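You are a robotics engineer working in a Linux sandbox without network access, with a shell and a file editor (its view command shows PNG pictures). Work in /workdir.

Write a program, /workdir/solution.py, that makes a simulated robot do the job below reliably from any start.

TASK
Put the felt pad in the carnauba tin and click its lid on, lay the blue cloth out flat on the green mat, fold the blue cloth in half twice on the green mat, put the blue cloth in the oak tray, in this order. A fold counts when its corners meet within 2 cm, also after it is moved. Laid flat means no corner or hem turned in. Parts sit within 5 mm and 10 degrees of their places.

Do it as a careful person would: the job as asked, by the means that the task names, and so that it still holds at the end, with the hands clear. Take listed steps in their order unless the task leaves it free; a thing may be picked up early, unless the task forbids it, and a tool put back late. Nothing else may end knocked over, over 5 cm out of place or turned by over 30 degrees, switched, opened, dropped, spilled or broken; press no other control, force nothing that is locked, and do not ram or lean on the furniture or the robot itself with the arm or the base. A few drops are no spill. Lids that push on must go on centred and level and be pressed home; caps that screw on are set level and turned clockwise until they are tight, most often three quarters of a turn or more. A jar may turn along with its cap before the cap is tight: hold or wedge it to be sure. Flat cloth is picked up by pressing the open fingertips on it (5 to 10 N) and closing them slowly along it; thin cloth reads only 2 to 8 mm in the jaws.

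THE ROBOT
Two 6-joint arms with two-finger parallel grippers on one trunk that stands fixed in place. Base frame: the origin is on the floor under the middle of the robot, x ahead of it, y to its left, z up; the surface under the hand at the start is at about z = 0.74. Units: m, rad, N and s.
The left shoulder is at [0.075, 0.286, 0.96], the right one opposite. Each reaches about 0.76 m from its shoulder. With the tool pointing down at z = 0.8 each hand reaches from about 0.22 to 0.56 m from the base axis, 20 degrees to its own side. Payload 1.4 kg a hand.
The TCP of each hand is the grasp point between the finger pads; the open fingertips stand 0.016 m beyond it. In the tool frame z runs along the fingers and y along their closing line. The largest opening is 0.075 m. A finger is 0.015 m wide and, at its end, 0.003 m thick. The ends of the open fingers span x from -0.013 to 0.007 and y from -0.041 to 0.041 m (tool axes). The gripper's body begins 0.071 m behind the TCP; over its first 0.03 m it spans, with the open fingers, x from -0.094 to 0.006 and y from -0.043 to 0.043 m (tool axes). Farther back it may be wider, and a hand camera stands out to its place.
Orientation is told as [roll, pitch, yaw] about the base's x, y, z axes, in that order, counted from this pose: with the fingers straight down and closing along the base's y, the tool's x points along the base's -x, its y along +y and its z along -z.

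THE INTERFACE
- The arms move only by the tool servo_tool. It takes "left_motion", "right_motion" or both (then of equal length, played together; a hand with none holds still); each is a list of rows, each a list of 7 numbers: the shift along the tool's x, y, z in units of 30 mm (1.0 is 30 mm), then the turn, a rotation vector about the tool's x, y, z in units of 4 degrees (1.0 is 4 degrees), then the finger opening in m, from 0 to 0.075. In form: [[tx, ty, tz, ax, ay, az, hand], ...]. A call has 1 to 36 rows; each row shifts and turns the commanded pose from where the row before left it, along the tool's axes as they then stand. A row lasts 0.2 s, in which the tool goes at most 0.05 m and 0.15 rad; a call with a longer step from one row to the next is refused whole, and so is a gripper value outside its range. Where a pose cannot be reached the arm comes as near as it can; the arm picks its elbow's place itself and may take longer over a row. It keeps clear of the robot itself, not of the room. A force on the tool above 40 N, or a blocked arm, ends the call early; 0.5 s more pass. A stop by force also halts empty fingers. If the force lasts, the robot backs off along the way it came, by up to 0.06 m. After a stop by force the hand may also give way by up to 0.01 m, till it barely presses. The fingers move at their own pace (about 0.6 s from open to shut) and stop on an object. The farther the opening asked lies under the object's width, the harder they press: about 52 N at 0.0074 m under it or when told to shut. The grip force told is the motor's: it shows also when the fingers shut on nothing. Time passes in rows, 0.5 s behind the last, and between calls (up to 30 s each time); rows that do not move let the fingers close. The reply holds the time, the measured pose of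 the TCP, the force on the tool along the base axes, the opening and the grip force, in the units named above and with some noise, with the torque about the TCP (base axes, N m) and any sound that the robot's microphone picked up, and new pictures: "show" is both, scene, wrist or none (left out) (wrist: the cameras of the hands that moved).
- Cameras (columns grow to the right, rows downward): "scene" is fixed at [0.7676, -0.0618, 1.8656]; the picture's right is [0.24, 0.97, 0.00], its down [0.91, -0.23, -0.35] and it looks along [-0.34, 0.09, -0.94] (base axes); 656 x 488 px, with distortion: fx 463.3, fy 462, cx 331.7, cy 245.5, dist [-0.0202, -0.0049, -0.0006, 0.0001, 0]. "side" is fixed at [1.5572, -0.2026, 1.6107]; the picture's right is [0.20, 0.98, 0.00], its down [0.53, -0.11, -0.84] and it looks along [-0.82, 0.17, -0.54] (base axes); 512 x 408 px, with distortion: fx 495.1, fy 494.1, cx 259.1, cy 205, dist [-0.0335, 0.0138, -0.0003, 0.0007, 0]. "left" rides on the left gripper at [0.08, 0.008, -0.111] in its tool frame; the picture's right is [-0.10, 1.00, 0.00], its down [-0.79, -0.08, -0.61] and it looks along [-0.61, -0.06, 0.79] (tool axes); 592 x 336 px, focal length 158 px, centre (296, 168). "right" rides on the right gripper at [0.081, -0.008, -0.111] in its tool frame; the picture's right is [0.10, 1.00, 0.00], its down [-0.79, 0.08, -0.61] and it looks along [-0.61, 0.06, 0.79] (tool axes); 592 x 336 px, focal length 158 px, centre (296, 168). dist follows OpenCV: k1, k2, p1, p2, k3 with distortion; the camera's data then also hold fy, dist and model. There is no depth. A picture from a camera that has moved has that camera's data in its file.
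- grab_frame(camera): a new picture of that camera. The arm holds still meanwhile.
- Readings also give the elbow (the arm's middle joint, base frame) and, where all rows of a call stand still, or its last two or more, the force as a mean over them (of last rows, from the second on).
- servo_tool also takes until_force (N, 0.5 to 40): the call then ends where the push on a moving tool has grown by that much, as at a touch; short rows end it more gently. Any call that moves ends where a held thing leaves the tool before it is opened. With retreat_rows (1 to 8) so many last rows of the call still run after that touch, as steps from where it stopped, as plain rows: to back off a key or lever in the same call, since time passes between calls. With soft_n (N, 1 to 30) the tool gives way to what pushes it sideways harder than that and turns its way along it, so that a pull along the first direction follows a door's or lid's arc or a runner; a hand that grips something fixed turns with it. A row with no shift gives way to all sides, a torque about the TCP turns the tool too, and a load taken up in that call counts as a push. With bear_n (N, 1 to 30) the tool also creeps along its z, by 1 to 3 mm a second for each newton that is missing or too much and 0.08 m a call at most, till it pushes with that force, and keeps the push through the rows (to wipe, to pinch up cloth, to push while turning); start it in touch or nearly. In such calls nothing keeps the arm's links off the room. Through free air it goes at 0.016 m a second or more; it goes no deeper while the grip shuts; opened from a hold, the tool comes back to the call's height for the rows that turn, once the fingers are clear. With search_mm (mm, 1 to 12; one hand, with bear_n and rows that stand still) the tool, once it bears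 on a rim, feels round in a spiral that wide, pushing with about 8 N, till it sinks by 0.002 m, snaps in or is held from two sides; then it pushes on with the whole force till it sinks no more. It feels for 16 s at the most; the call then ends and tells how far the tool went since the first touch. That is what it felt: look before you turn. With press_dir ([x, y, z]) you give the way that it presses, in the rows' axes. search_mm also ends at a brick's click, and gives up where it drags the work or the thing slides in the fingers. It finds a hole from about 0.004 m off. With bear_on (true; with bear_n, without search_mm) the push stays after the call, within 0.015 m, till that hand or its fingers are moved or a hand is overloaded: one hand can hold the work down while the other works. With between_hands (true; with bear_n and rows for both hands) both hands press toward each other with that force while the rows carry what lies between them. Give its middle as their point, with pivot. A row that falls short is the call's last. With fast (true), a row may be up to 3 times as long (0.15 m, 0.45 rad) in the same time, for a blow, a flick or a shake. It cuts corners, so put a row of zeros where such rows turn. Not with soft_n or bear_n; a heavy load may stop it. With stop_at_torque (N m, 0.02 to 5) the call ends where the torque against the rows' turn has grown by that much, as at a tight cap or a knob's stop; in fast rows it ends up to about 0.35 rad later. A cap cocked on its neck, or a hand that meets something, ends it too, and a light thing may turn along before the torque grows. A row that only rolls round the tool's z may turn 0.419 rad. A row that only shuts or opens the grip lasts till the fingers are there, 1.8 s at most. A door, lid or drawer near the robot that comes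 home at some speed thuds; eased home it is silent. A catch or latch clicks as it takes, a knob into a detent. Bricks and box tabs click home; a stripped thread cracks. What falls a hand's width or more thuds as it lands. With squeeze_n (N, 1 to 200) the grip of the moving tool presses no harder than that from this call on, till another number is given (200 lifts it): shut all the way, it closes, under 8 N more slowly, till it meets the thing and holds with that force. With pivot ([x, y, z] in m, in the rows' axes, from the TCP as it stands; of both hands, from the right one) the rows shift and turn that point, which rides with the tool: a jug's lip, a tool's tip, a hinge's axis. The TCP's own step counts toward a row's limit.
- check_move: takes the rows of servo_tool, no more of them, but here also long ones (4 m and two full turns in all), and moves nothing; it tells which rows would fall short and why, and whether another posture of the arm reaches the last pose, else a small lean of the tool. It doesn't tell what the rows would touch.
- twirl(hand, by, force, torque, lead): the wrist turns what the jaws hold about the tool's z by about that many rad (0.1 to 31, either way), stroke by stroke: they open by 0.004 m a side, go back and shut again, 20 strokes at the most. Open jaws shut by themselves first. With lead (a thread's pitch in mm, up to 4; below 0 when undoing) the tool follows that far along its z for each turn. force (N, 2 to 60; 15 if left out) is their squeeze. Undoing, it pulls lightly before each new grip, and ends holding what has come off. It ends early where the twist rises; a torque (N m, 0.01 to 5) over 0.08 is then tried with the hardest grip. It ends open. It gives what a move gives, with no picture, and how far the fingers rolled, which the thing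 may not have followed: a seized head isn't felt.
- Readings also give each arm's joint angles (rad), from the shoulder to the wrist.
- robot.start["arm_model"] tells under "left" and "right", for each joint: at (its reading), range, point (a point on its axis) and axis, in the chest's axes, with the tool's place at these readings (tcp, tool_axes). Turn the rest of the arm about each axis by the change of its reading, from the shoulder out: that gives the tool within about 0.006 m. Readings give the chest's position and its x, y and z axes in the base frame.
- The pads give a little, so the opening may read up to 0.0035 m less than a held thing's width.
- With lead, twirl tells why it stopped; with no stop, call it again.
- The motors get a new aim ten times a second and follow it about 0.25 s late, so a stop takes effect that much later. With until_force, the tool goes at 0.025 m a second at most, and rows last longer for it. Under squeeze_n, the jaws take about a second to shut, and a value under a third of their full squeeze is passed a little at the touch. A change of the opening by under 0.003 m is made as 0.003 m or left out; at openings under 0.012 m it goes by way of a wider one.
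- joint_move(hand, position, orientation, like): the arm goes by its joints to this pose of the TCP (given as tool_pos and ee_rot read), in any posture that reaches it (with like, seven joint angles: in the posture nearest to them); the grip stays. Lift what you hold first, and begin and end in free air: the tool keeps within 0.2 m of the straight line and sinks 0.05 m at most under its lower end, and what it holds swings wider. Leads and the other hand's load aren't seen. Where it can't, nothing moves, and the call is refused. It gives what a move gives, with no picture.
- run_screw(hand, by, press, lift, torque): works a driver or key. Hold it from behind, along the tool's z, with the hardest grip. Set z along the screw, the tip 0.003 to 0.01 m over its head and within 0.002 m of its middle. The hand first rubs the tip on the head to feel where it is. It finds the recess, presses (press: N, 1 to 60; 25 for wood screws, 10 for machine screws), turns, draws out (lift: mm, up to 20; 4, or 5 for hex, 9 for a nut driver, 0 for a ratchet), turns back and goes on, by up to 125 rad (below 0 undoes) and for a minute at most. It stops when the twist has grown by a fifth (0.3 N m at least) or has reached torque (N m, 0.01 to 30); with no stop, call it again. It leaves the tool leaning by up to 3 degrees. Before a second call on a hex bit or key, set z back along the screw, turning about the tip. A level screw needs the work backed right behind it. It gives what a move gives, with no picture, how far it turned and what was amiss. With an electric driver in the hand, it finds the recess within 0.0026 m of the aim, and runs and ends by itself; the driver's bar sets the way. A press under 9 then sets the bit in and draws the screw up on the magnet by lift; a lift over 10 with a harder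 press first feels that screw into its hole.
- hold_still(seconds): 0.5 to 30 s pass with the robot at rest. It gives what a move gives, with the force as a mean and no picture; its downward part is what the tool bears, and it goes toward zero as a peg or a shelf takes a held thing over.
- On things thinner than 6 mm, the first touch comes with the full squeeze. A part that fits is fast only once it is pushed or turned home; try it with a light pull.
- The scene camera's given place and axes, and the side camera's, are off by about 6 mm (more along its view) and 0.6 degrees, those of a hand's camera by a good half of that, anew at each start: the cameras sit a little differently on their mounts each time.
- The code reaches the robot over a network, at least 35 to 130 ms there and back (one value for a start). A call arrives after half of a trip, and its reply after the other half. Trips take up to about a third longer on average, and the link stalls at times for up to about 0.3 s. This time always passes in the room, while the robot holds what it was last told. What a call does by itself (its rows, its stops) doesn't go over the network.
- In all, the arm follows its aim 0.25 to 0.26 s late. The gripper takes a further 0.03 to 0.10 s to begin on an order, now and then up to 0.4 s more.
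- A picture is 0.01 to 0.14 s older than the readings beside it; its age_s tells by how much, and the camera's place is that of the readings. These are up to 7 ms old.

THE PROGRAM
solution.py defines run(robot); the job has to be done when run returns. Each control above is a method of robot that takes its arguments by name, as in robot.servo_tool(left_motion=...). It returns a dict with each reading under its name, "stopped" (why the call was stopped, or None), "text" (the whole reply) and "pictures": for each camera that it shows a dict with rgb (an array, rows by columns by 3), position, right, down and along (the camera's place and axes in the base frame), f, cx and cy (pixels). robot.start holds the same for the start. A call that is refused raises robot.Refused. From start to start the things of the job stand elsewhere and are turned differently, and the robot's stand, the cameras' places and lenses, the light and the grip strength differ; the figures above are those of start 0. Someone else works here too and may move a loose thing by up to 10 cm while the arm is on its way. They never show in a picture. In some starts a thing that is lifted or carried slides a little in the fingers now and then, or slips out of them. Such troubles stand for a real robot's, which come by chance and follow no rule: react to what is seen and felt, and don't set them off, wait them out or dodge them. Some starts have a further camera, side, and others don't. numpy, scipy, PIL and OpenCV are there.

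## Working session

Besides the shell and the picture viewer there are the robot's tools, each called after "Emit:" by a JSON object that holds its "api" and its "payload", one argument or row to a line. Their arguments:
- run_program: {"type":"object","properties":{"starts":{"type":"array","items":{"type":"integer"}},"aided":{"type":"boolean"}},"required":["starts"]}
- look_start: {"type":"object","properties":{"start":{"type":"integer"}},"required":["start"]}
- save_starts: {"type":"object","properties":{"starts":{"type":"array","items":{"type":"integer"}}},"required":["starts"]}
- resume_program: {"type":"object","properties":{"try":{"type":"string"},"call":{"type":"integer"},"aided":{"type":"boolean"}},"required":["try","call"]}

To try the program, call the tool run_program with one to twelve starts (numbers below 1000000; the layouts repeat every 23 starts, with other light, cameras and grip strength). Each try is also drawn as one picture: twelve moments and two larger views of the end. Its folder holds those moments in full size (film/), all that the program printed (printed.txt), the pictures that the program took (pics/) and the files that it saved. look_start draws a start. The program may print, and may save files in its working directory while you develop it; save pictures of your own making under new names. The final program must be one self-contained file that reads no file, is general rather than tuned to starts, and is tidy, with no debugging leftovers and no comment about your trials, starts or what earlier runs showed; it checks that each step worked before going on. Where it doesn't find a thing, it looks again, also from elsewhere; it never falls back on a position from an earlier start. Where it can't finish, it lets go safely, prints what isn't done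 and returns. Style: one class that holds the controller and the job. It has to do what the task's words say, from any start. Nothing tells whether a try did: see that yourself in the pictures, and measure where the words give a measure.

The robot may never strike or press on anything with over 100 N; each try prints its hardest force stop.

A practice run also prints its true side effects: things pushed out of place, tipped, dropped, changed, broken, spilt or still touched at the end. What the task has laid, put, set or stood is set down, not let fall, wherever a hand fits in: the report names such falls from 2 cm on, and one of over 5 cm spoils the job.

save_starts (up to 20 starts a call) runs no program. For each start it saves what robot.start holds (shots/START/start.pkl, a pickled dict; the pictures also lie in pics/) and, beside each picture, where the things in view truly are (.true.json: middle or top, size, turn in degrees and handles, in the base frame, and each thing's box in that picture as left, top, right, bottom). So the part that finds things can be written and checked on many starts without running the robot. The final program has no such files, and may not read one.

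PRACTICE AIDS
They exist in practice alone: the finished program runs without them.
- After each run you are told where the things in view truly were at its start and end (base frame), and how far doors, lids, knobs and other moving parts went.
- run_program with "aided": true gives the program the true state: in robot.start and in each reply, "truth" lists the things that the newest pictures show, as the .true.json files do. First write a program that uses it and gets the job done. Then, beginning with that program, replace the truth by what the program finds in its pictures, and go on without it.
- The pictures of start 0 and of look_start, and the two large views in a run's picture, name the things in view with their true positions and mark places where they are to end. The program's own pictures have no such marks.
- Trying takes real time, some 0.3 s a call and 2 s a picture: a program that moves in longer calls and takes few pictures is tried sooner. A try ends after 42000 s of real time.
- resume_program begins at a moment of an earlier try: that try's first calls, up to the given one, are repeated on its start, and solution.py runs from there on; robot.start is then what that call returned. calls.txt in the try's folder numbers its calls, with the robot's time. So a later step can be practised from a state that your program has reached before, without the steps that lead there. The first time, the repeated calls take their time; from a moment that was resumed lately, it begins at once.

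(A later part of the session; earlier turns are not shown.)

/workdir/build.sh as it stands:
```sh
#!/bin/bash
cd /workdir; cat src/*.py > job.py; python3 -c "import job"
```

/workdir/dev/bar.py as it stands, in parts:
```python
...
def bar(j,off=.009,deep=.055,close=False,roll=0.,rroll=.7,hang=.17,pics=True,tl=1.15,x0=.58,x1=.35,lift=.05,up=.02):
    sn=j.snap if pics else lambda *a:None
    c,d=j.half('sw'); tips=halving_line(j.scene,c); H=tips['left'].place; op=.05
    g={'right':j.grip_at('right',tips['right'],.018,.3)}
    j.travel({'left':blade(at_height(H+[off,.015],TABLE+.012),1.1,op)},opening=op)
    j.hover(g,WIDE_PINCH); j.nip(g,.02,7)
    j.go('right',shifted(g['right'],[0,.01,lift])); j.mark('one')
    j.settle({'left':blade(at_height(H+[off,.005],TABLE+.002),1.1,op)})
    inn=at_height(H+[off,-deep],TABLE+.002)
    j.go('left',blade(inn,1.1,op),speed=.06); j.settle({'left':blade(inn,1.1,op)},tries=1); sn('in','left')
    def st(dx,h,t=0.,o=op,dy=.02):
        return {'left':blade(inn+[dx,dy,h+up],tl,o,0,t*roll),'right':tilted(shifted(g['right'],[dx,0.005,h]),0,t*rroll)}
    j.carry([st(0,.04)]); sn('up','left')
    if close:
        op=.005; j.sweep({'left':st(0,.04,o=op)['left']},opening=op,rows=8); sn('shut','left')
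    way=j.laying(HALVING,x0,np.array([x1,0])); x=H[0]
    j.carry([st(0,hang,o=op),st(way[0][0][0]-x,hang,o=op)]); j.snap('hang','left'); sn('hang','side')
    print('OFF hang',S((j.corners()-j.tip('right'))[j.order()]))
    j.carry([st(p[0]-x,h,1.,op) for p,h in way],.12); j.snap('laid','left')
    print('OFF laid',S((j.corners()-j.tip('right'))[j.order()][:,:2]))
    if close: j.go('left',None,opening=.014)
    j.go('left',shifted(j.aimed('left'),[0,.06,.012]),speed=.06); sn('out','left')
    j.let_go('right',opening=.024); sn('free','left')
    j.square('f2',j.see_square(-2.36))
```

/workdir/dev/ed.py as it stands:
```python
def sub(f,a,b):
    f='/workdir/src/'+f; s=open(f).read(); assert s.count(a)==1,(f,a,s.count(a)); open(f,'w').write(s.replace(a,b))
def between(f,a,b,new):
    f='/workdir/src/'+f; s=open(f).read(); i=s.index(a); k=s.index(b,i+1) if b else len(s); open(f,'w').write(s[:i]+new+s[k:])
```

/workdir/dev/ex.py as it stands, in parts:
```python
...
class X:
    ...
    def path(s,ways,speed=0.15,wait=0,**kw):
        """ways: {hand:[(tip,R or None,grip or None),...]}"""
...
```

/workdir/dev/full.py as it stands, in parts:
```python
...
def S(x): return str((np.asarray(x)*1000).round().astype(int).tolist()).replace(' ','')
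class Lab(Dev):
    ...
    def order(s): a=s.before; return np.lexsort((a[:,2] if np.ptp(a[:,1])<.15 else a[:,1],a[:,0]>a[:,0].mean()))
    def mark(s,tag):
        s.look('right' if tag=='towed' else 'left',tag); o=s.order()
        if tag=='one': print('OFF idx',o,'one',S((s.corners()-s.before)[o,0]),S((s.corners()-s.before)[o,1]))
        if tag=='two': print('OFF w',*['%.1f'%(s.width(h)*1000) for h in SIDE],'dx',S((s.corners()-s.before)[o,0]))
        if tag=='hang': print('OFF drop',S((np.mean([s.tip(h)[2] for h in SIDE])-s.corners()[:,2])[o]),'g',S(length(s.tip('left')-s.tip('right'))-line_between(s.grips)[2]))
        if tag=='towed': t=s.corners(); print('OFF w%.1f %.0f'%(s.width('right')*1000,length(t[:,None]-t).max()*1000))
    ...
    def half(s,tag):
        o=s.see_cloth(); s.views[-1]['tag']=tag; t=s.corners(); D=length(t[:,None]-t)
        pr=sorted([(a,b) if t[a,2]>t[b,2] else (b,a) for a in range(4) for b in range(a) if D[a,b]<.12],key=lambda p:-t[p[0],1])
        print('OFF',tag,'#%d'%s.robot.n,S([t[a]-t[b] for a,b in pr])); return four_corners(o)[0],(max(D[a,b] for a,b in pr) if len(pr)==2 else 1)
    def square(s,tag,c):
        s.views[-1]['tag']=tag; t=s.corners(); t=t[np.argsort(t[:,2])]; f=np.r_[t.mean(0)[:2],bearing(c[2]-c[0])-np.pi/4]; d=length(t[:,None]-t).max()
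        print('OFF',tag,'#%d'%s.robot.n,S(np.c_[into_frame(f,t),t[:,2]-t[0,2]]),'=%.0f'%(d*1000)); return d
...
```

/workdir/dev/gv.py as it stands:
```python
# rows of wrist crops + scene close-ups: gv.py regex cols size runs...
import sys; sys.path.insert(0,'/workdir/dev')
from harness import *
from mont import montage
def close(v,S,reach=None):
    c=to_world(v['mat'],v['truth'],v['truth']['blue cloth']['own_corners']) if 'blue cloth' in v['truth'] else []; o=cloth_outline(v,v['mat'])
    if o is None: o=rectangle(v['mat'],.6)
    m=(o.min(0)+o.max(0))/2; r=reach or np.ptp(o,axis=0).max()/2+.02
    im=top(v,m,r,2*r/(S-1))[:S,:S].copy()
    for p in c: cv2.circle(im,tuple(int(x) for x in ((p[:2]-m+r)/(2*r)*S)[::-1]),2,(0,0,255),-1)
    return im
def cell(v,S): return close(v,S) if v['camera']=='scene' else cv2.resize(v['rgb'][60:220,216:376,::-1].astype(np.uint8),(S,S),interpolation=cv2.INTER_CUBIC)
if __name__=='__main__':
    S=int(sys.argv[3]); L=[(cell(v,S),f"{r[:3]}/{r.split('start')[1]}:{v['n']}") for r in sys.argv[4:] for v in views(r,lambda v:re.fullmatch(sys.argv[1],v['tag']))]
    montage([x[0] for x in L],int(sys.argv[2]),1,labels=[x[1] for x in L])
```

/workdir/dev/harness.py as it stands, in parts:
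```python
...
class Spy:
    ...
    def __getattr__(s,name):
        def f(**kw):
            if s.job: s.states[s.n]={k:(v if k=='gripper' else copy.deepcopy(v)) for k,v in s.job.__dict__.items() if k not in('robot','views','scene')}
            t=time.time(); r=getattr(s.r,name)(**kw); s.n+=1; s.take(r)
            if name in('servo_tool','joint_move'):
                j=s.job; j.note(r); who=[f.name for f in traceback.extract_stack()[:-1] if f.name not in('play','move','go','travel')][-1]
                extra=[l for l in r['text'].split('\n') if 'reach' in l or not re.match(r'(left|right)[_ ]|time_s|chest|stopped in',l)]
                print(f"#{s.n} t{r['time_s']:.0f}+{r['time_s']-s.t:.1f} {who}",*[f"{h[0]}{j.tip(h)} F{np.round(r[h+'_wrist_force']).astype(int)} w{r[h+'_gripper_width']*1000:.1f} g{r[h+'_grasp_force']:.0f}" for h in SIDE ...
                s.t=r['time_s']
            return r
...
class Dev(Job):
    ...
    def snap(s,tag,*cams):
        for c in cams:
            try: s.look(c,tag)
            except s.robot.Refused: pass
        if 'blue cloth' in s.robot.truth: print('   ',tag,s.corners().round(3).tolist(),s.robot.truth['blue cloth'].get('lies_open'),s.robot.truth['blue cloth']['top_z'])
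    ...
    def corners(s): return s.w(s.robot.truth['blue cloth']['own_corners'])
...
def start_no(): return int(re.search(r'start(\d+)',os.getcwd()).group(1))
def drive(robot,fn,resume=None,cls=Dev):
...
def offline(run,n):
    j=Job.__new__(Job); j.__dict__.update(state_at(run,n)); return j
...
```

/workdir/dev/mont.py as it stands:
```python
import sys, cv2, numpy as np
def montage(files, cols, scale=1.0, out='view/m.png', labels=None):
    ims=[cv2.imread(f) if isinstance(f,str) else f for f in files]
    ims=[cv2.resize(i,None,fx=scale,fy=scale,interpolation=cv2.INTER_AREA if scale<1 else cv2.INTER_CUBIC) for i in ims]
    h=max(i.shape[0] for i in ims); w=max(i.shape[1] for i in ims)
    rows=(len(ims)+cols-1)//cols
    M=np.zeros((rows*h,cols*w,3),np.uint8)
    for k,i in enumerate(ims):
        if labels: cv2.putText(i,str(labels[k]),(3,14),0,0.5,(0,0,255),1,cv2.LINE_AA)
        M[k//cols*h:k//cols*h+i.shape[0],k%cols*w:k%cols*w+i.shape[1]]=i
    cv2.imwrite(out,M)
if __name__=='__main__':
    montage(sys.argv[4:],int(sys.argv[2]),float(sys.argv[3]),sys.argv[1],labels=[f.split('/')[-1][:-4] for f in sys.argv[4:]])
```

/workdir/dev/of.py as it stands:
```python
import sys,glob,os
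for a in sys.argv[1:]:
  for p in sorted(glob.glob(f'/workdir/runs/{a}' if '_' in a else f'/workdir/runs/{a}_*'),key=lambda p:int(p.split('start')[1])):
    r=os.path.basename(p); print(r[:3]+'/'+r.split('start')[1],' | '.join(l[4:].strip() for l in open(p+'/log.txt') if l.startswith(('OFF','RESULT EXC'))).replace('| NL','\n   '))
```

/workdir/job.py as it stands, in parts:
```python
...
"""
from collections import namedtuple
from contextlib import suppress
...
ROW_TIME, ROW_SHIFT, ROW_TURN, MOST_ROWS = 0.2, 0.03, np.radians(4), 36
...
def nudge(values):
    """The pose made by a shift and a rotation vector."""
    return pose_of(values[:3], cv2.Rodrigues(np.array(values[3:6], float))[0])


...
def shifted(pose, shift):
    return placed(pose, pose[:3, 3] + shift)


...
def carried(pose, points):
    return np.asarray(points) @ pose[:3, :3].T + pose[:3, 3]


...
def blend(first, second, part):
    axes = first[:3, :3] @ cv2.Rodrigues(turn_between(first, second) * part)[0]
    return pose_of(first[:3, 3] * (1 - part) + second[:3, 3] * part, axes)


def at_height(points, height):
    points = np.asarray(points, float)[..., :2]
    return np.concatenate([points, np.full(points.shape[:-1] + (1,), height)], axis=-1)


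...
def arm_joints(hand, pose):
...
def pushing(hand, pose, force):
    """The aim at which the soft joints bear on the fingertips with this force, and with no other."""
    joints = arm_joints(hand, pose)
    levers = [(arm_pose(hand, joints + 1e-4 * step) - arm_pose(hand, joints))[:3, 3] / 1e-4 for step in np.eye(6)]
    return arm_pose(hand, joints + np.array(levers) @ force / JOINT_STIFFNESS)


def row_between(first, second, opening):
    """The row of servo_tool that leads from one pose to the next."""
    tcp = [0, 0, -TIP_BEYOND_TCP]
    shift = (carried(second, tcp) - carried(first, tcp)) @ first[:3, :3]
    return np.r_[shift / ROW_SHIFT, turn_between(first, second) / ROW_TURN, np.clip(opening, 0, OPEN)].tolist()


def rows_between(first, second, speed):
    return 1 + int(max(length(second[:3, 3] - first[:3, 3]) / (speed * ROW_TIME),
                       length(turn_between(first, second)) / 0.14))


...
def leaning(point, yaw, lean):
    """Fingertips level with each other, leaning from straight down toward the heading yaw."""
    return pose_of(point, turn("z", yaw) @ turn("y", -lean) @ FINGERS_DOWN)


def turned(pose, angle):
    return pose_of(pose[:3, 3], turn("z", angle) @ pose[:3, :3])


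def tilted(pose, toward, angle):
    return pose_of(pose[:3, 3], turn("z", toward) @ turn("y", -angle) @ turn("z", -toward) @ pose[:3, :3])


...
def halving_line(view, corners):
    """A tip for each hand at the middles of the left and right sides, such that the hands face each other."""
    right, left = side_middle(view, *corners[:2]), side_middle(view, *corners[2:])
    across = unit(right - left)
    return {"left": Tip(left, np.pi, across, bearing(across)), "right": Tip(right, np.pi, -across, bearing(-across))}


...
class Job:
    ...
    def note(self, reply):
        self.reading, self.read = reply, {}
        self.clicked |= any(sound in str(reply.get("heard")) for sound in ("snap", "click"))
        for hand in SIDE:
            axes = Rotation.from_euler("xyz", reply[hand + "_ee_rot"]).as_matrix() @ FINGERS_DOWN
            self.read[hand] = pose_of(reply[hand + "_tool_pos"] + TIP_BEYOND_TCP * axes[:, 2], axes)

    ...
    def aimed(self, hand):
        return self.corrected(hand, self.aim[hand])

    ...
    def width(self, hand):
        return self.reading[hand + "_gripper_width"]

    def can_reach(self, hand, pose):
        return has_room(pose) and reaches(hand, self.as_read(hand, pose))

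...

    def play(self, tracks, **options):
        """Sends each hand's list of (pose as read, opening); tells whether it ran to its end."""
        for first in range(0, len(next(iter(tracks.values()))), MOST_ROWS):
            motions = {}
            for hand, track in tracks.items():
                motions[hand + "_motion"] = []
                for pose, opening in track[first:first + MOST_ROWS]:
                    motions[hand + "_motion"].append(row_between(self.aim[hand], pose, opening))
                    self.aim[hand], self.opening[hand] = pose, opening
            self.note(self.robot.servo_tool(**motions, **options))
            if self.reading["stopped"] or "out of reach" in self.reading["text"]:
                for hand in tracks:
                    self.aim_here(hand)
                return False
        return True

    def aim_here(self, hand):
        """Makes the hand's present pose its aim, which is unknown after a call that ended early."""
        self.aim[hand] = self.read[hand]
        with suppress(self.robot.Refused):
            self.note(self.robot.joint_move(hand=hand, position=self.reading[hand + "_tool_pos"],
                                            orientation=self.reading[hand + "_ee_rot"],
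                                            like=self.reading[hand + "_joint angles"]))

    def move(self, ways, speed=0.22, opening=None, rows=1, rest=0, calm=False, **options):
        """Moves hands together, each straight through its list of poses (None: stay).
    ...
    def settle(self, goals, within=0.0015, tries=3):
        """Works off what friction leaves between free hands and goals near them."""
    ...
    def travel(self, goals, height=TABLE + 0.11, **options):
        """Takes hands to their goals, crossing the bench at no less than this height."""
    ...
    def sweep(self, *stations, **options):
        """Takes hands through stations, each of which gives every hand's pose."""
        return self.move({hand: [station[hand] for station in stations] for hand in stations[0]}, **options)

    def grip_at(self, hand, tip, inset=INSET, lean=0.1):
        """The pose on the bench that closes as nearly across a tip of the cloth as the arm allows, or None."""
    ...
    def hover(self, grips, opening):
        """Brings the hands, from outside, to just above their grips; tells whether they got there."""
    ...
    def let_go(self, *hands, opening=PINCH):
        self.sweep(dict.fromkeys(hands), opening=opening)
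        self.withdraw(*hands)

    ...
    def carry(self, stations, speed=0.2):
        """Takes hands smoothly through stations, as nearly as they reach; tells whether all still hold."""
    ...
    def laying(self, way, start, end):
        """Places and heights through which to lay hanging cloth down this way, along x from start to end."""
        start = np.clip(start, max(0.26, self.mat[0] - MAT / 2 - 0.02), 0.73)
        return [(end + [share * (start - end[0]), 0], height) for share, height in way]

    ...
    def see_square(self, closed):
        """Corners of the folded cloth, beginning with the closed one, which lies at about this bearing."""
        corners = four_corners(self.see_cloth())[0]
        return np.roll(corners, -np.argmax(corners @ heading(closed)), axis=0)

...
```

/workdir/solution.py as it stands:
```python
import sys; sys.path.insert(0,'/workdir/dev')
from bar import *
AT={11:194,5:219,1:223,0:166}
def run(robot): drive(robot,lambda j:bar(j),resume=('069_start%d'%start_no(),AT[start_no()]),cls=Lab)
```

```bash
cd /workdir/dev; python3 - <<'E'
from ed import *
between('50_ctrl','    def play(self','    def aim_here','''    def play(self, tracks, **options):
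        """Sends each hand's list of (pose as read, opening); tells whether it ran to its end.

        A call also ends where cloth merely shifts in the fingers: then the rest is played.
        """
        while all(tracks.values()):
            motions = {hand + "_motion": [] for hand in tracks}
            for hand, track in tracks.items():
                for pose, opening in track[:MOST_ROWS]:
                    motions[hand + "_motion"].append(row_between(self.aim[hand], pose, opening))
                    self.aim[hand], self.opening[hand] = pose, opening
            self.note(self.robot.servo_tool(**motions, **options))
            shift = re.search(r"row (\\d+).*left the tool", self.reading["stopped"] or "")
            tracks = {hand: track[int(shift[1]) - 1 if shift else MOST_ROWS:] for hand, track in tracks.items()}
            if self.reading["stopped"] or "out of reach" in self.reading["text"]:
                for hand in tracks:
                    self.aim_here(hand)
                if not shift:
                    return False
                count = max(rows_between(self.aim[hand], track[0][0], 0.15) for hand, track in tracks.items())
                tracks = {hand: [(blend(self.aim[hand], track[0][0], row / count), track[0][1])
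                                 for row in range(1, count)] + track for hand, track in tracks.items()}
        return True

''')
sub('10_head','from collections','import re\nfrom collections')
E
cd ..; cat dev/ed.py; ./build.sh; sed -i "s/(r\['stopped'\] or '')\[:75\]/(r['stopped'] or '')[:175]/" dev/harness.py; grep -n "def aim_here" -B3 -A3 job.py
sed -i 's/bar(j),/bar(j,off=.004,deep=.04,close=True,roll=.7,up=.005),/' solution.py; sed -i 's/dy=.02)/dy=.022)/' dev/bar.py
python3 - <<'E'
s=open('/workdir/dev/bar.py').read()
s=s.replace("j.carry([st(0,.04)]); sn('up','left')","j.carry([st(0,.04,dy=.008)]); sn('up','left')").replace("st(0,.04,o=op)['left']","st(0,.04,o=op,dy=.008)['left']").replace("op=.005;","op=.002;")
open('/workdir/dev/bar.py','w').write(s)
E
```

```text
def sub(f,a,b):
    f='/workdir/src/'+f; s=open(f).read(); assert s.count(a)==1,(f,a,s.count(a)); open(f,'w').write(s.replace(a,b))
def between(f,a,b,new):
    f='/workdir/src/'+f; s=open(f).read(); i=s.index(a); k=s.index(b,i+1) if b else len(s); open(f,'w').write(s[:i]+new+s[k:])
713-                return False
714-        return True
715-
716:    def aim_here(self, hand):
717-        """Makes the hand's present pose its aim, which is unknown after a call that ended early."""
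718-        self.aim[hand] = self.read[hand]
719-        with suppress(self.robot.Refused):Traceback (most recent call last):
  File "<stdin>", line 2, in <module>
  File "/workdir/dev/ed.py", line 4, in between
    f='/workdir/src/'+f; s=open(f).read(); i=s.index(a); k=s.index(b,i+1) if b else len(s); open(f,'w').write(s[:i]+new+s[k:])
                           ~~~~^^^
FileNotFoundError: [Errno 2] No such file or directory: '/workdir/src/50_ctrl'
```

Emit:
{"api": "resume_program", "payload": {
  "try": "069_start11",
  "call": 194,
  "aided": true
}}

```text
start 11: the program ran to its end; ended at 435 s after 35 calls; force stops 0; side effects: none; picture: runs/077_start11/film.png
truly, at the start (base frame, m): felt pad middle [0.442, -0.253, 0.757], turned 67.0 degrees; carnauba tin lid middle [0.59, -0.246, 0.765], turned -23.0 degrees; blue cloth middle [0.518, 0.39, 0.757], its own corners [[0.458, 0.41, 0.741], [0.441, 0.318, 0.75], [0.608, 0.396, 0.741], [0.552, 0.52, 0.745]], 24% lying open; green mat top [0.47, 0.02, 0.74], turned -90.0 degrees; oak tray top [0.429, -0.226, 0.748], turned 67.0 degrees; oak tray middle [0.468, -0.242, 0.756], turned 67.0 degrees; carnauba wax tin middle [0.553, -0.333, 0.769], turned 67.0 degrees
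truly, at the end (base frame, m): carnauba tin lid middle [0.59, -0.457, 0.787], turned -32.0 degrees; blue cloth middle [0.402, 0.014, 0.745], its own corners [[0.466, 0.104, 0.746], [0.458, 0.104, 0.747], [0.481, 0.092, 0.741], [0.485, 0.085, 0.751]], 27% lying open; green mat top [0.47, 0.02, 0.74], turned -90.0 degrees; oak tray top [0.463, -0.351, 0.748], turned 68.0 degrees
 real 208 cpu 1
```

```bash
cd /workdir; cut -c1-260 runs/077_start11/log.txt | tail -22 | grep -v '^  '; python3 dev/gv.py 'in|up|shut|hang|laid|out|f2' 4 320 077_start11
```

```text
#211 t412+1.0 settle l[0.44  0.026 0.768] F[-1  0  0] w50.0 g0 
#213 t414+2.0 sweep l[0.439 0.034 0.81 ] F[ 2  0 -1] w50.0 g0 r[ 0.432 -0.054  0.781] F[ 0  0 -1] w4.7 g5 
#215 t416+2.5 sweep l[0.439 0.044 0.793] F[-1  0  0] w16.1 g0 
#217 t420+3.3 sweep l[0.581 0.057 0.921] F[-3 -1  1] w2.5 g55 r[ 0.574 -0.055  0.911] F[-5 -2 -1] w4.6 g5 
OFF hang [[-18,136,-139],[-33,142,-137],[20,155,-113],[24,154,-91]]
#220 t425+5.1 sweep l[0.351 0.058 0.765] F[0 1 1] w2.5 g54 r[ 0.348 -0.053  0.753] F[1 0 0] w4.6 g5 
OFF laid [[138,140],[135,146],[118,158],[110,158]]
#222 t426+1.1 bar l[0.349 0.059 0.763] F[0 0 0] w14.4 g0 
#223 t427+1.7 bar l[0.347 0.117 0.77 ] F[ 0 -1 -1] w14.4 g0 
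#225 t428+1.1 sweep r[ 0.348 -0.054  0.753] F[-2  0  3] w23.4 g0 
#226 t429+0.9 sweep r[ 0.329 -0.061  0.795] F[ 2  1 -2] w23.6 g0 
#228 t435+5.5 park l[0.182 0.549 0.978] F[ 0 -1  0] w75.0 g0 r[ 0.177 -0.551  0.98 ] F[0 0 0] w75.0 g0 
OFF f2 #229 [[8,-4,0],[-6,8,5],[-14,8,6],[12,-12,10]] =33
RESULT None
```

View /workdir/view/m.png

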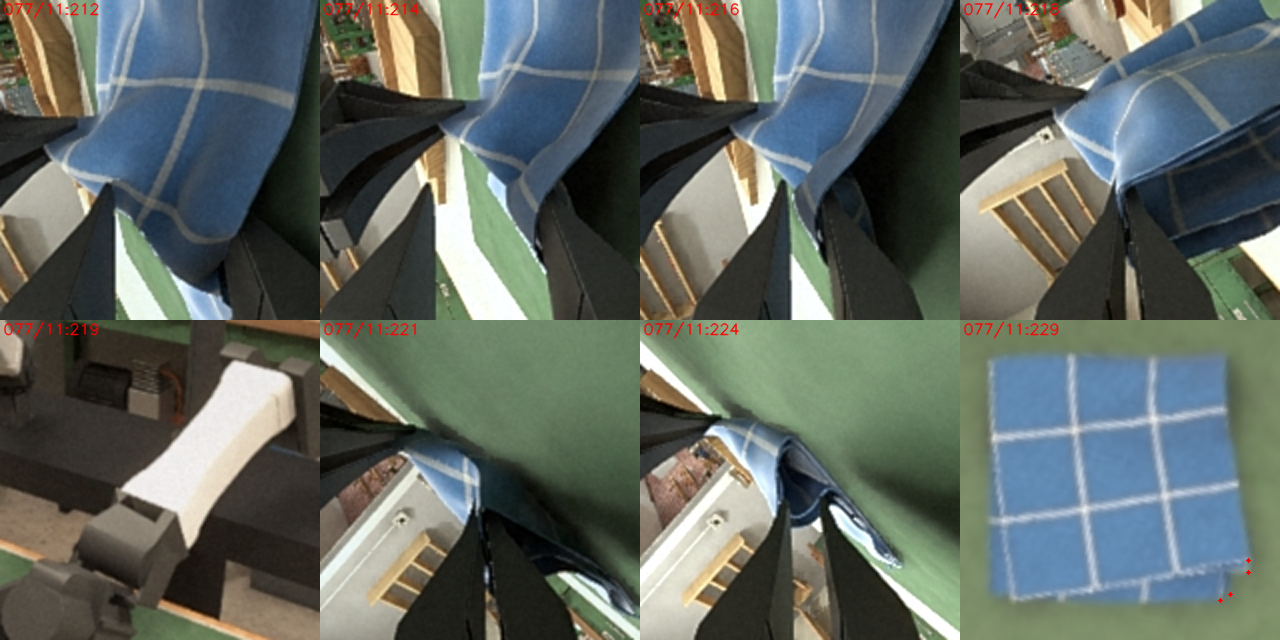

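```bash
cd /workdir/dev; sed -i "s#f='/workdir/src/'+f;#f='/workdir/src/'+f.replace('.py','')+'.py';#" ed.py; python3 - <<'E'
from ed import *
between('50_ctrl','    def play(self','    def aim_here','''    def play(self, tracks, **options):
        """Sends each hand's list of (pose as read, opening); tells whether it ran to its end.

        A call also ends where cloth merely shifts in the fingers: then the rest is played.
        """
        while all(tracks.values()):
            motions = {hand + "_motion": [] for hand in tracks}
            for hand, track in tracks.items():
                for pose, opening in track[:MOST_ROWS]:
                    motions[hand + "_motion"].append(row_between(self.aim[hand], pose, opening))
                    self.aim[hand], self.opening[hand] = pose, opening
            self.note(self.robot.servo_tool(**motions, **options))
            shift = re.search(r"row (\\d+).*left the tool", self.reading["stopped"] or "")
            tracks = {hand: track[int(shift[1]) - 1 if shift else MOST_ROWS:] for hand, track in tracks.items()}
            if self.reading["stopped"] or "out of reach" in self.reading["text"]:
                for hand in tracks:
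                    self.aim_here(hand)
                if not shift:
                    return False
                count = max(rows_between(self.aim[hand], track[0][0], 0.15) for hand, track in tracks.items())
                tracks = {hand: [(blend(self.aim[hand], track[0][0], row / count), track[0][1])
                                 for row in range(1, count)] + track for hand, track in tracks.items()}
        return True

''')
sub('10_head','from collections','import re\nfrom collections')
E
cd ..; ./build.sh; sed -i 's/off=.004,deep=.04,close=True,roll=.7,up=.005/off=.006,deep=.04,close=True,roll=.2,up=.0,pics=False/' solution.py
sed -i "s/opening=op,rows=8); sn/opening=op,rows=6,squeeze_n=200); sn/; s/op=.002;/op=.003;/; s/; sn('in','left')/; j.snap('in','left')/" dev/bar.py
```

```text
(no output)
```

Emit:
{"api": "resume_program", "payload": {
  "try": "069_start11",
  "call": 194,
  "aided": true
}}

```text
start 11: the program ran to its end; ended at 436 s after 33 calls; force stops 0; side effects: none; picture: runs/078_start11/film.png
truly, at the start (base frame, m): felt pad middle [0.442, -0.253, 0.757], turned 67.0 degrees; carnauba tin lid middle [0.59, -0.246, 0.765], turned -23.0 degrees; blue cloth middle [0.518, 0.39, 0.757], its own corners [[0.458, 0.41, 0.741], [0.441, 0.318, 0.75], [0.608, 0.396, 0.741], [0.552, 0.52, 0.745]], 24% lying open; green mat top [0.47, 0.02, 0.74], turned -90.0 degrees; oak tray top [0.429, -0.226, 0.748], turned 67.0 degrees; oak tray middle [0.468, -0.242, 0.756], turned 67.0 degrees; carnauba wax tin middle [0.553, -0.333, 0.769], turned 67.0 degrees
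truly, at the end (base frame, m): carnauba tin lid middle [0.59, -0.457, 0.787], turned -32.0 degrees; blue cloth middle [0.408, 0.005, 0.744], its own corners [[0.502, 0.068, 0.743], [0.495, 0.071, 0.748], [0.481, 0.086, 0.741], [0.487, 0.077, 0.753]], 27% lying open; green mat top [0.47, 0.02, 0.74], turned -90.0 degrees; oak tray top [0.463, -0.351, 0.748], turned 68.0 degrees
 real 177 cpu 1
```

Emit:
{"api": "resume_program", "payload": {
  "try": "069_start5",
  "call": 219,
  "aided": true
}}

```text
start 5: the program ran to its end; ended at 494 s after 31 calls; force stops 0; side effects: none; picture: runs/079_start5/film.png
truly, at the start (base frame, m): felt pad middle [0.456, -0.479, 0.757], turned -21.0 degrees; carnauba tin lid middle [0.469, -0.628, 0.765], turned -111.0 degrees; blue cloth middle [0.556, 0.204, 0.76], its own corners [[0.527, 0.264, 0.741], [0.475, 0.183, 0.753], [0.625, 0.195, 0.741], [0.6, 0.32, 0.741]], 22% lying open; green mat top [0.52, -0.13, 0.74], turned -90.0 degrees; oak tray top [0.483, -0.466, 0.748], turned -21.0 degrees; carnauba wax tin middle [0.38, -0.594, 0.769], turned -21.0 degrees; oak tray middle [0.468, -0.505, 0.756], turned -21.0 degrees
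truly, at the end (base frame, m): felt pad middle [0.423, -0.595, 0.777], turned -30.0 degrees; carnauba tin lid middle [0.422, -0.594, 0.787], turned -72.0 degrees; blue cloth middle [0.407, -0.022, 0.746], its own corners [[0.464, 0.067, 0.744], [0.448, 0.07, 0.744], [0.5, 0.042, 0.745], [0.491, 0.046, 0.741]], 27% lying open; green mat top [0.52, -0.13, 0.74], turned -90.0 degrees; oak tray top [0.523, -0.465, 0.748], turned -21.0 degrees; carnauba wax tin middle [0.422, -0.594, 0.769], turned -12.0 degrees; oak tray middle [0.508, -0.505, 0.756], turned -21.0 degrees
 real 187 cpu 1
```

Emit:
{"api": "resume_program", "payload": {
  "try": "069_start1",
  "call": 223,
  "aided": true
}}

```text
start 1: the program ran to its end; ended at 528 s after 30 calls; force stops 0; side effects: none; picture: runs/080_start1/film.png
truly, at the start (base frame, m): felt pad middle [0.47, -0.484, 0.757], turned -41.0 degrees; carnauba tin lid middle [0.431, -0.628, 0.765], turned -131.0 degrees; blue cloth middle [0.507, 0.168, 0.761], its own corners [[0.46, 0.208, 0.741], [0.419, 0.128, 0.759], [0.609, 0.141, 0.741], [0.541, 0.289, 0.741]], 24% lying open; green mat top [0.52, -0.13, 0.74], turned -90.0 degrees; oak tray top [0.499, -0.48, 0.748], turned -41.0 degrees; carnauba wax tin middle [0.359, -0.566, 0.769], turned -41.0 degrees; oak tray middle [0.472, -0.512, 0.756], turned -41.0 degrees
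truly, at the end (base frame, m): felt pad middle [0.362, -0.567, 0.777], turned -60.0 degrees; carnauba tin lid middle [0.361, -0.566, 0.787], turned -74.0 degrees; blue cloth middle [0.415, -0.053, 0.748], its own corners [[0.531, -0.047, 0.742], [0.502, 0.01, 0.744], [0.475, 0.048, 0.741], [0.436, -0.071, 0.741]], 30% lying open; green mat top [0.52, -0.13, 0.74], turned -90.0 degrees; oak tray top [0.499, -0.48, 0.748], turned -41.0 degrees; carnauba wax tin middle [0.361, -0.566, 0.769], turned -43.0 degrees; oak tray middle [0.472, -0.512, 0.756], turned -41.0 degrees
 real 177 cpu 1
```

Emit:
{"api": "resume_program", "payload": {
  "try": "069_start0",
  "call": 166,
  "aided": true
}}

```text
start 0: the program ran to its end; ended at 410 s after 30 calls; force stops 0; side effects: none; picture: runs/081_start0/film.png
truly, at the start (base frame, m): felt pad middle [0.379, -0.412, 0.757], turned 95.0 degrees; carnauba tin lid middle [0.506, -0.334, 0.765], turned 5.0 degrees; blue cloth middle [0.497, 0.381, 0.759], its own corners [[0.464, 0.439, 0.741], [0.408, 0.352, 0.753], [0.602, 0.358, 0.741], [0.563, 0.501, 0.741]], 25% lying open; green mat top [0.47, 0.02, 0.74], turned -90.0 degrees; oak tray top [0.355, -0.394, 0.748], turned 95.0 degrees; oak tray middle [0.397, -0.39, 0.756], turned 95.0 degrees; carnauba wax tin middle [0.515, -0.429, 0.769], turned 95.0 degrees
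truly, at the end (base frame, m): felt pad middle [0.518, -0.432, 0.777], turned 100.0 degrees; carnauba tin lid middle [0.517, -0.429, 0.787], turned -6.0 degrees; blue cloth middle [0.415, 0.028, 0.744], its own corners [[0.487, 0.112, 0.747], [0.483, 0.11, 0.755], [0.497, 0.098, 0.744], [0.502, 0.098, 0.745]], 27% lying open; green mat top [0.47, 0.02, 0.74], turned -90.0 degrees; oak tray top [0.355, -0.394, 0.748], turned 95.0 degrees; oak tray middle [0.397, -0.39, 0.756], turned 95.0 degrees; carnauba wax tin middle [0.517, -0.429, 0.769], turned 96.0 degrees
 real 146 cpu 1
```

```bash
cd /workdir; python3 dev/of.py 078 079 080 081; python3 dev/gv.py 'one|in|hang|laid|f2' 5 260 078_start11 079_start5 080_start1 081_start0
```

```text
078/11 sw #195 [[0,3,11],[-5,3,1]] | idx [3 2 0 1] one [8,7,-11,-10] [-28,-30,-28,-27] | hang [[-2,131,-145],[-31,134,-144],[66,142,-115],[62,149,-97]] | laid [[141,132],[136,141],[158,123],[150,126]] | f2 #227 [[-11,10,0],[11,-7,2],[4,-4,7],[-4,1,12]] =28
079/5 sw #220 [[3,3,3],[3,-5,5]] | idx [2 3 1 0] one [5,5,-16,-17] [-29,-29,-30,-31] | hang [[10,129,-156],[-1,131,-151],[62,161,-81],[67,163,-78]] | laid [[153,124],[144,128],[101,154],[115,151]] | f2 #250 [[16,-10,0],[-12,10,3],[-28,13,3],[25,-13,4]] =59
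080/1 sw #224 [[-5,-1,6],[-6,7,7]] | idx [3 2 0 1] one [1,2,-11,-10] [-30,-32,-41,-39] | hang [[-67,21,-169],[-19,128,-148],[37,40,-170],[71,127,-117]] | laid [[98,13],[138,131],[193,36],[166,91]] | f2 #253 [[-20,-72,0],[-38,51,0],[55,-8,1],[3,30,3]] =125
081/0 sw #167 [[-5,-9,5],[-5,2,7]] | idx [3 2 0 1] one [8,10,-15,-14] [-26,-27,-30,-30] | hang [[2,134,-147],[-19,129,-147],[64,157,-99],[71,157,-84]] | laid [[148,133],[143,132],[132,147],[127,145]] | f2 #196 [[5,-6,0],[10,-6,1],[-6,7,3],[-10,5,11]] =25
```

View /workdir/view/m.png

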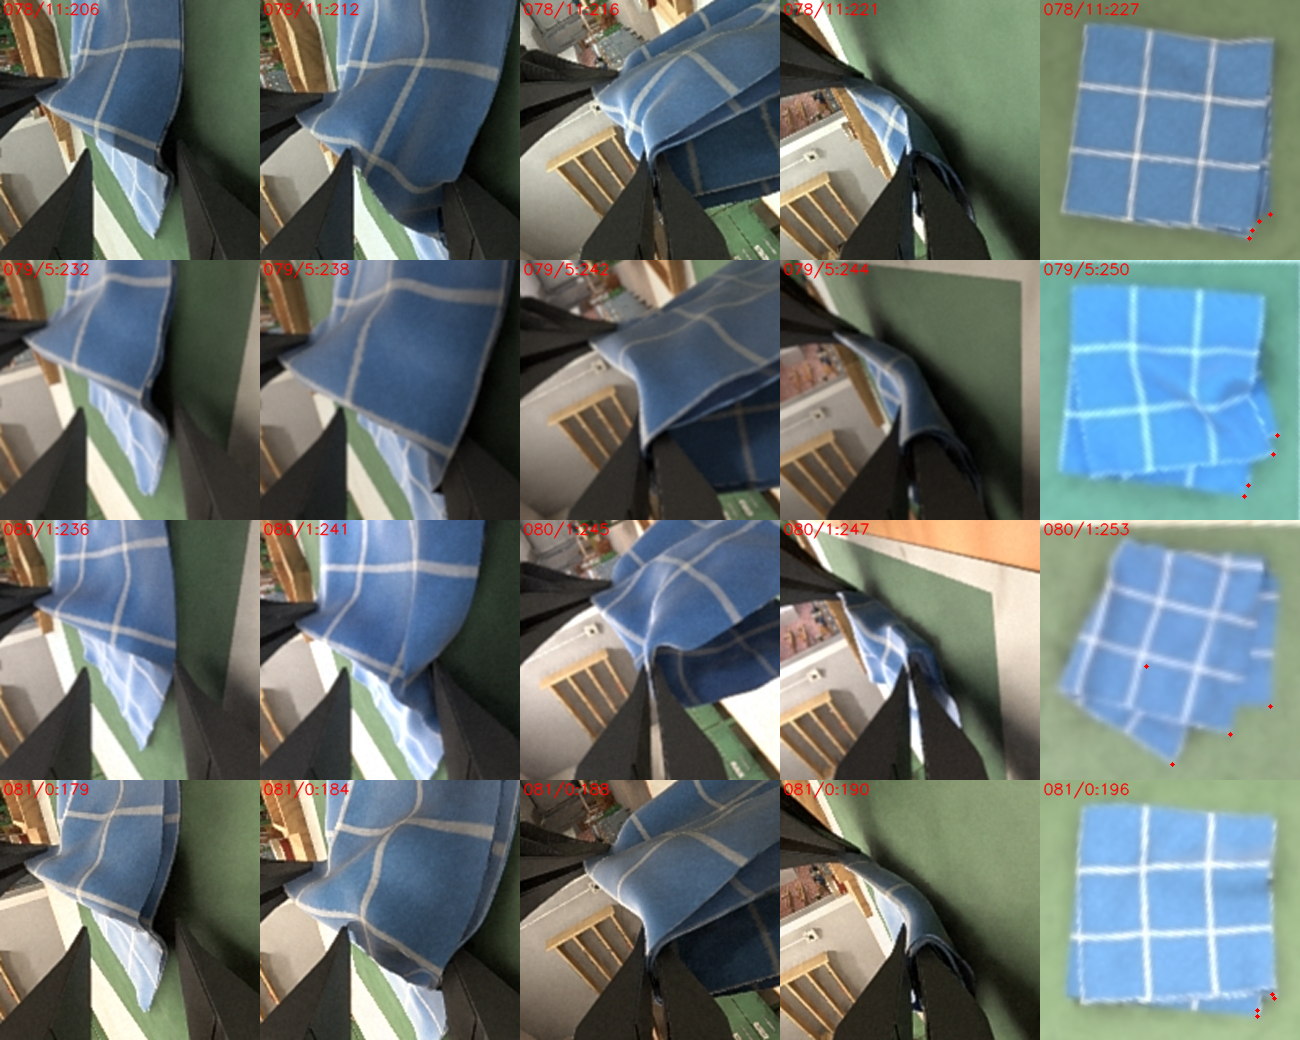

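```bash
cd /workdir; cat > dev/bar.py <<'E'
from full import *
def blade(p,tilt,op,roll=0.,yaw=0.):
    """p: the near edge of the lower finger's end"""
    P=turned(tilted(leaning(p,0,0),-np.pi/2,tilt),yaw)@nudge([0,0,0,0,0,roll])
    return shifted(P,P[:3,:3]@[-.007,-(op/2+.002),0])
def bar(j,ent=-.006,off=.002,deep=.042,rolls=(-1.1,-.6,0,.25),hang=.17,tl=1.17,x0=.58,x1=.35,lift=.05,inset=.02,cant=.5,dy=.036,up=0.):
    c,d=j.half('sw'); tips=halving_line(j.scene,c); H=tips['left'].place; op=.04
    g={'right':j.grip_at('right',tips['right'],inset,.1)}; R=g['right']
    j.travel({'left':blade(at_height(H+[ent,.015],TABLE+.012),1.1,op),'right':shifted(R,.03*UP)},opening=op)
    j.hover(g,WIDE_PINCH); j.nip(g,.02,7)
    j.go('right',tilted(shifted(R,[0,.01,lift]),np.pi/2,cant)); j.mark('one')
    j.settle({'left':blade(at_height(H+[ent,.005],TABLE+.003),1.1,op)},tries=2)
    j.go('left',*[pushing('left',blade(at_height(H+[a,b],TABLE),1.1,op),-2*UP) for a,b in ((ent,.005),(ent,-deep+.008),(off,-deep))],speed=.06)
    inn=at_height(H+[off,-deep],TABLE+.002)
    j.settle({'left':blade(inn+[0,0,.003],1.1,op)},tries=1); j.snap('in','left')
    def st(dx,h,roll=0.,t=0.,o=.003,dy=dy):
        return {'left':blade(inn+[dx,dy,h+up],tl,o,roll),'right':tilted(shifted(R,[dx,0.005,h]),0,t)}
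    j.carry([st(0,.04,o=op,dy=.008)])
    j.sweep({'left':st(0,.04,dy=.008)['left']},opening=.003,rows=6,squeeze_n=200)
    print('OFF w%.1f g%.0f'%(j.width('left')*1000,j.reading['left_grasp_force']))
    way=j.laying(HALVING,x0,np.array([x1,0])); x=H[0]
    j.carry([st(0,hang,rolls[0]),st(way[0][0][0]-x,hang,rolls[0])]); j.snap('hang','left')
    print('OFF hang',S((j.corners()-j.tip('right'))[j.order()]),S(j.tip('left')-j.tip('right')))
    j.carry([st(p[0]-x,h,r,.7) for (p,h),r in zip(way,rolls)],.12); j.snap('laid','left')
    print('OFF laid',S((j.corners()-j.tip('right'))[j.order()][:,:2]))
    j.go('left',None,opening=.014)
    j.go('left',shifted(j.aimed('left'),[0,.04,.012]),speed=.06)
    j.let_go('right',opening=.024)
    j.square('f2',j.see_square(-2.36))
E
sed -i 's/bar(j,[^)]*)/bar(j)/' solution.py; cat solution.py
python3 - <<'E'
import sys; sys.path.insert(0,'/workdir')
from solution import *
j=offline('069_start11',194)
for p,t,r in (([.44,.06,.742],1.1,0),([.58,.05,.91],1.17,-1.1),([.46,.05,.84],1.17,-.6),([.35,.05,.755],1.17,.25)):
    P=blade(np.array(p),t,.003,r); print(arm_joints('left',P),j.can_reach('left',P),carried(P,[[0.007,.0035,0],[-.013,0,0],HAND_CAMERA]).tolist())
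E
```

```text
import sys; sys.path.insert(0,'/workdir/dev')
from bar import *
AT={11:194,5:219,1:223,0:166}
def run(robot): drive(robot,lambda j:bar(j),resume=('069_start%d'%start_no(),AT[start_no()]),cls=Lab)
[0.181 1.058 1.619 0.125 0.502 0.384] True [[0.44, 0.06, 0.742], [0.46, 0.05841241357501048, 0.745119225760215], [0.366, 0.1724869556628742, 0.803179529302689]]
[0.118 1.359 0.466 1.045 0.417 1.396] False [[0.58, 0.05, 0.91], [0.5921911481887265, 0.05633472153422267, 0.8950501769600987], [0.5495531127747223, 0.14150642910043715, 1.0221240852429927]]
[0.161 0.925 1.586 0.27  0.43  0.993] True [[0.46, 0.05, 0.84], [0.4784829609550762, 0.05327890295957274, 0.8322618510149498], [0.4009014131535664, 0.15042713553925652, 0.9310713867256579]]
[ 0.255  0.834  2.155 -0.384  0.471  0.339] True [[0.35, 0.05, 0.755], [0.3685123345768221, 0.04674641872537495, 0.7626783902873719], [0.2774345669360214, 0.17367585194792196, 0.7912048556024318]]
```

```bash
cd /workdir; sed -i 's/roll=0.,yaw=0.):/roll=0.,yaw=0.2):/; s/x0=.58,x1=.35/x0=.56,x1=.33/; s/ent=-.006,off=.002/ent=-.004,off=.005/' dev/bar.py; python3 - <<'E'
import sys; sys.path.insert(0,'/workdir')
from solution import *
j=offline('069_start5',219)
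for x in (.54,.56,.58,.6):
  for y in (0.05,0,-.08):
    P=blade(np.array([x,y,.91]),1.17,.003,-1.1); print(x,y,arm_joints('left',P),j.can_reach('left',P))
E
```

```text
0.54 0.05 [0.134 0.839 1.548 0.096 0.516 1.827] True
0.54 0 [ 0.237  0.859  1.537 -0.04   0.584  1.975] False
0.54 -0.08 [ 0.391  0.937  1.419 -0.136  0.7    2.144] False
0.56 0.05 [0.129 0.908 1.413 0.17  0.513 1.819] True
0.56 0 [0.228 0.927 1.403 0.037 0.578 1.963] False
0.56 -0.08 [ 0.377  1.006  1.279 -0.054  0.689  2.13 ] False
0.58 0.05 [0.124 0.984 1.263 0.251 0.51  1.81 ] True
0.58 0 [0.219 1.002 1.253 0.122 0.572 1.952] True
0.58 -0.08 [0.363 1.085 1.118 0.038 0.678 2.117] False
0.6 0.05 [0.119 1.071 1.089 0.344 0.507 1.803] True
0.6 0 [0.211 1.088 1.079 0.218 0.566 1.941] True
0.6 -0.08 [0.35  1.182 0.922 0.147 0.669 2.105] False
```

Emit:
{"api": "resume_program", "payload": {
  "try": "069_start5",
  "call": 219,
  "aided": true
}}

```text
start 5: the program ran to its end; ended at 489 s after 30 calls; force stops 0; side effects: none; picture: runs/082_start5/film.png
truly, at the start (base frame, m): felt pad middle [0.456, -0.479, 0.757], turned -21.0 degrees; carnauba tin lid middle [0.469, -0.628, 0.765], turned -111.0 degrees; blue cloth middle [0.556, 0.204, 0.76], its own corners [[0.527, 0.264, 0.741], [0.475, 0.183, 0.753], [0.625, 0.195, 0.741], [0.6, 0.32, 0.741]], 22% lying open; green mat top [0.52, -0.13, 0.74], turned -90.0 degrees; oak tray top [0.483, -0.466, 0.748], turned -21.0 degrees; carnauba wax tin middle [0.38, -0.594, 0.769], turned -21.0 degrees; oak tray middle [0.468, -0.505, 0.756], turned -21.0 degrees
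truly, at the end (base frame, m): carnauba tin lid middle [0.422, -0.594, 0.787], turned -72.0 degrees; blue cloth middle [0.392, -0.028, 0.745], its own corners [[0.473, 0.048, 0.749], [0.47, 0.055, 0.744], [0.494, 0.015, 0.745], [0.478, 0.031, 0.741]], 28% lying open; green mat top [0.52, -0.13, 0.74], turned -90.0 degrees; oak tray top [0.523, -0.465, 0.748], turned -21.0 degrees; carnauba wax tin middle [0.422, -0.594, 0.769], turned -12.0 degrees; oak tray middle [0.508, -0.505, 0.756], turned -21.0 degrees
 real 153 cpu 1
```

Emit:
{"api": "resume_program", "payload": {
  "try": "069_start1",
  "call": 223,
  "aided": true
}}

```text
start 1: the program ran to its end; ended at 530 s after 29 calls; force stops 0; side effects: none; picture: runs/083_start1/film.png
truly, at the start (base frame, m): felt pad middle [0.47, -0.484, 0.757], turned -41.0 degrees; carnauba tin lid middle [0.431, -0.628, 0.765], turned -131.0 degrees; blue cloth middle [0.507, 0.168, 0.761], its own corners [[0.46, 0.208, 0.741], [0.419, 0.128, 0.759], [0.609, 0.141, 0.741], [0.541, 0.289, 0.741]], 24% lying open; green mat top [0.52, -0.13, 0.74], turned -90.0 degrees; oak tray top [0.499, -0.48, 0.748], turned -41.0 degrees; carnauba wax tin middle [0.359, -0.566, 0.769], turned -41.0 degrees; oak tray middle [0.472, -0.512, 0.756], turned -41.0 degrees
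truly, at the end (base frame, m): carnauba tin lid middle [0.361, -0.566, 0.787], turned -74.0 degrees; blue cloth middle [0.388, -0.034, 0.744], its own corners [[0.489, 0.016, 0.744], [0.483, 0.017, 0.753], [0.471, 0.032, 0.741], [0.48, 0.028, 0.741]], 27% lying open; green mat top [0.52, -0.13, 0.74], turned -90.0 degrees; oak tray top [0.499, -0.48, 0.748], turned -41.0 degrees; carnauba wax tin middle [0.361, -0.566, 0.769], turned -43.0 degrees; oak tray middle [0.472, -0.512, 0.756], turned -41.0 degrees
 real 203 cpu 1
```

```bash
cd /workdir; python3 dev/of.py 082 083; python3 dev/gv.py 'one|in|hang|laid|f2' 5 260 082_start5 083_start1
```

```text
082/5 sw #220 [[3,3,3],[3,-5,5]] | idx [2 3 1 0] one [9,11,-25,-25] [-27,-27,-29,-30] | w3.4 g3 | hang [[-12,107,-162],[-22,122,-150],[46,151,-116],[51,143,-122]] [22,129,0] | laid [[166,100],[150,116],[142,139],[145,133]] | f2 #249 [[0,-6,0],[-11,16,3],[18,-20,4],[-7,10,8]] =47
083/1 sw #224 [[-5,-1,6],[-6,7,7]] | idx [3 2 0 1] one [1,9,-12,-15] [-28,-30,-41,-39] | w3.2 g2 | hang [[-8,132,-145],[-15,129,-145],[18,121,-152],[38,120,-144]] [21,127,-3] | laid [[162,110],[153,114],[170,97],[164,98]] | f2 #252 [[-2,4,0],[-12,6,0],[10,-5,3],[4,-6,12]] =24
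```

View /workdir/view/m.png

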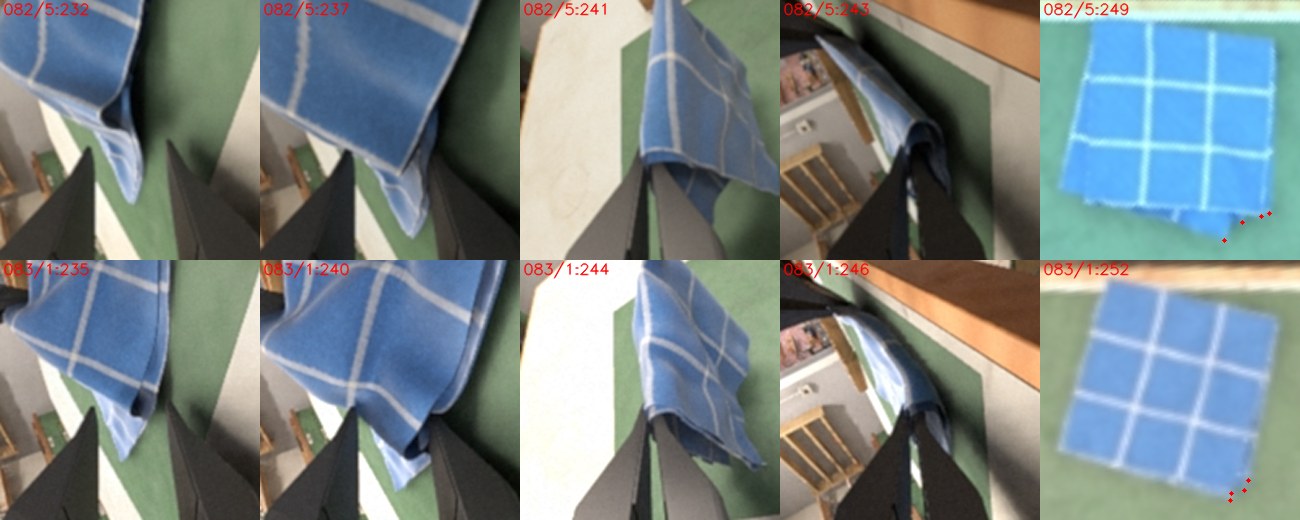

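```bash
cd /workdir; cat >> dev/bar.py <<'E'
def edge(j): return carried(j.pose('left'),[.007,j.width('left')/2+.002,0])
def fix(j,ids,back=.042,depth=.02,h=.01):
    def pairs(tag):
        j.snap(tag,'left'); t=j.corners(); print('OFF',tag,S((t[ids]-t[ids[:2]].mean(0))[:,:2])); return t[ids[:2]].mean(0),t[ids[2:]].mean(0)
    b,t=pairs('f0'); e=edge(j); op=.016
    j.go('left',blade(e,1.17,op,.1),opening=op,rows=2)
    p=at_height(t[:2]+[-back,-depth],TABLE+h)
    j.go('left',blade(p,1.17,op),speed=.06); b,t=pairs('slid')
    j.go('left',blade(p,1.17,.003),opening=.003,rows=2); j.go('left',None,opening=.003); b,t=pairs('held'); print('OFF w%.1f g%.0f'%(j.width('left')*1000,j.reading['left_grasp_force']))
    q=edge(j)+at_height(b-t,0); q[2]=TABLE+h
    j.go('left',blade(q+.012*UP,1.17,.003),blade(q,1.17,.003),speed=.05); j.settle({'left':blade(q,1.17,.003)},tries=1); pairs('moved')
    j.go('left',blade(q,1.1,.012),opening=.012,rows=2); j.go('left',blade(q+[0,.04,0],1.1,.012),speed=.06); pairs('out')
    j.let_go('right',opening=.024)
    j.square('f2',j.see_square(-2.36))
E
cat > solution.py <<'E'
import sys; sys.path.insert(0,'/workdir/dev')
from bar import *
AT={5:('082_start5',243,[2,3,1,0]),1:('083_start1',246,[3,2,0,1])}
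def run(robot): a=AT[start_no()]; drive(robot,lambda j:fix(j,a[2]),resume=a[:2],cls=Lab)
E
```

```text
(no output)
```

Emit:
{"api": "resume_program", "payload": {
  "try": "082_start5",
  "call": 243,
  "aided": true
}}

```text
start 5: the program ran to its end; ended at 498 s after 17 calls; force stops 0; side effects: none; picture: runs/084_start5/film.png
truly, at the start (base frame, m): felt pad middle [0.456, -0.479, 0.757], turned -21.0 degrees; carnauba tin lid middle [0.469, -0.628, 0.765], turned -111.0 degrees; blue cloth middle [0.556, 0.204, 0.76], its own corners [[0.527, 0.264, 0.741], [0.475, 0.183, 0.753], [0.625, 0.195, 0.741], [0.6, 0.32, 0.741]], 22% lying open; green mat top [0.52, -0.13, 0.74], turned -90.0 degrees; oak tray top [0.483, -0.466, 0.748], turned -21.0 degrees; carnauba wax tin middle [0.38, -0.594, 0.769], turned -21.0 degrees; oak tray middle [0.468, -0.505, 0.756], turned -21.0 degrees
truly, at the end (base frame, m): carnauba tin lid middle [0.422, -0.594, 0.787], turned -72.0 degrees; blue cloth middle [0.396, -0.036, 0.745], its own corners [[0.489, 0.022, 0.753], [0.491, 0.027, 0.748], [0.498, 0.008, 0.745], [0.483, 0.023, 0.741]], 27% lying open; green mat top [0.52, -0.13, 0.74], turned -90.0 degrees; oak tray top [0.523, -0.465, 0.748], turned -21.0 degrees; carnauba wax tin middle [0.422, -0.594, 0.769], turned -12.0 degrees; oak tray middle [0.508, -0.505, 0.756], turned -21.0 degrees
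 real 45 cpu 1
```

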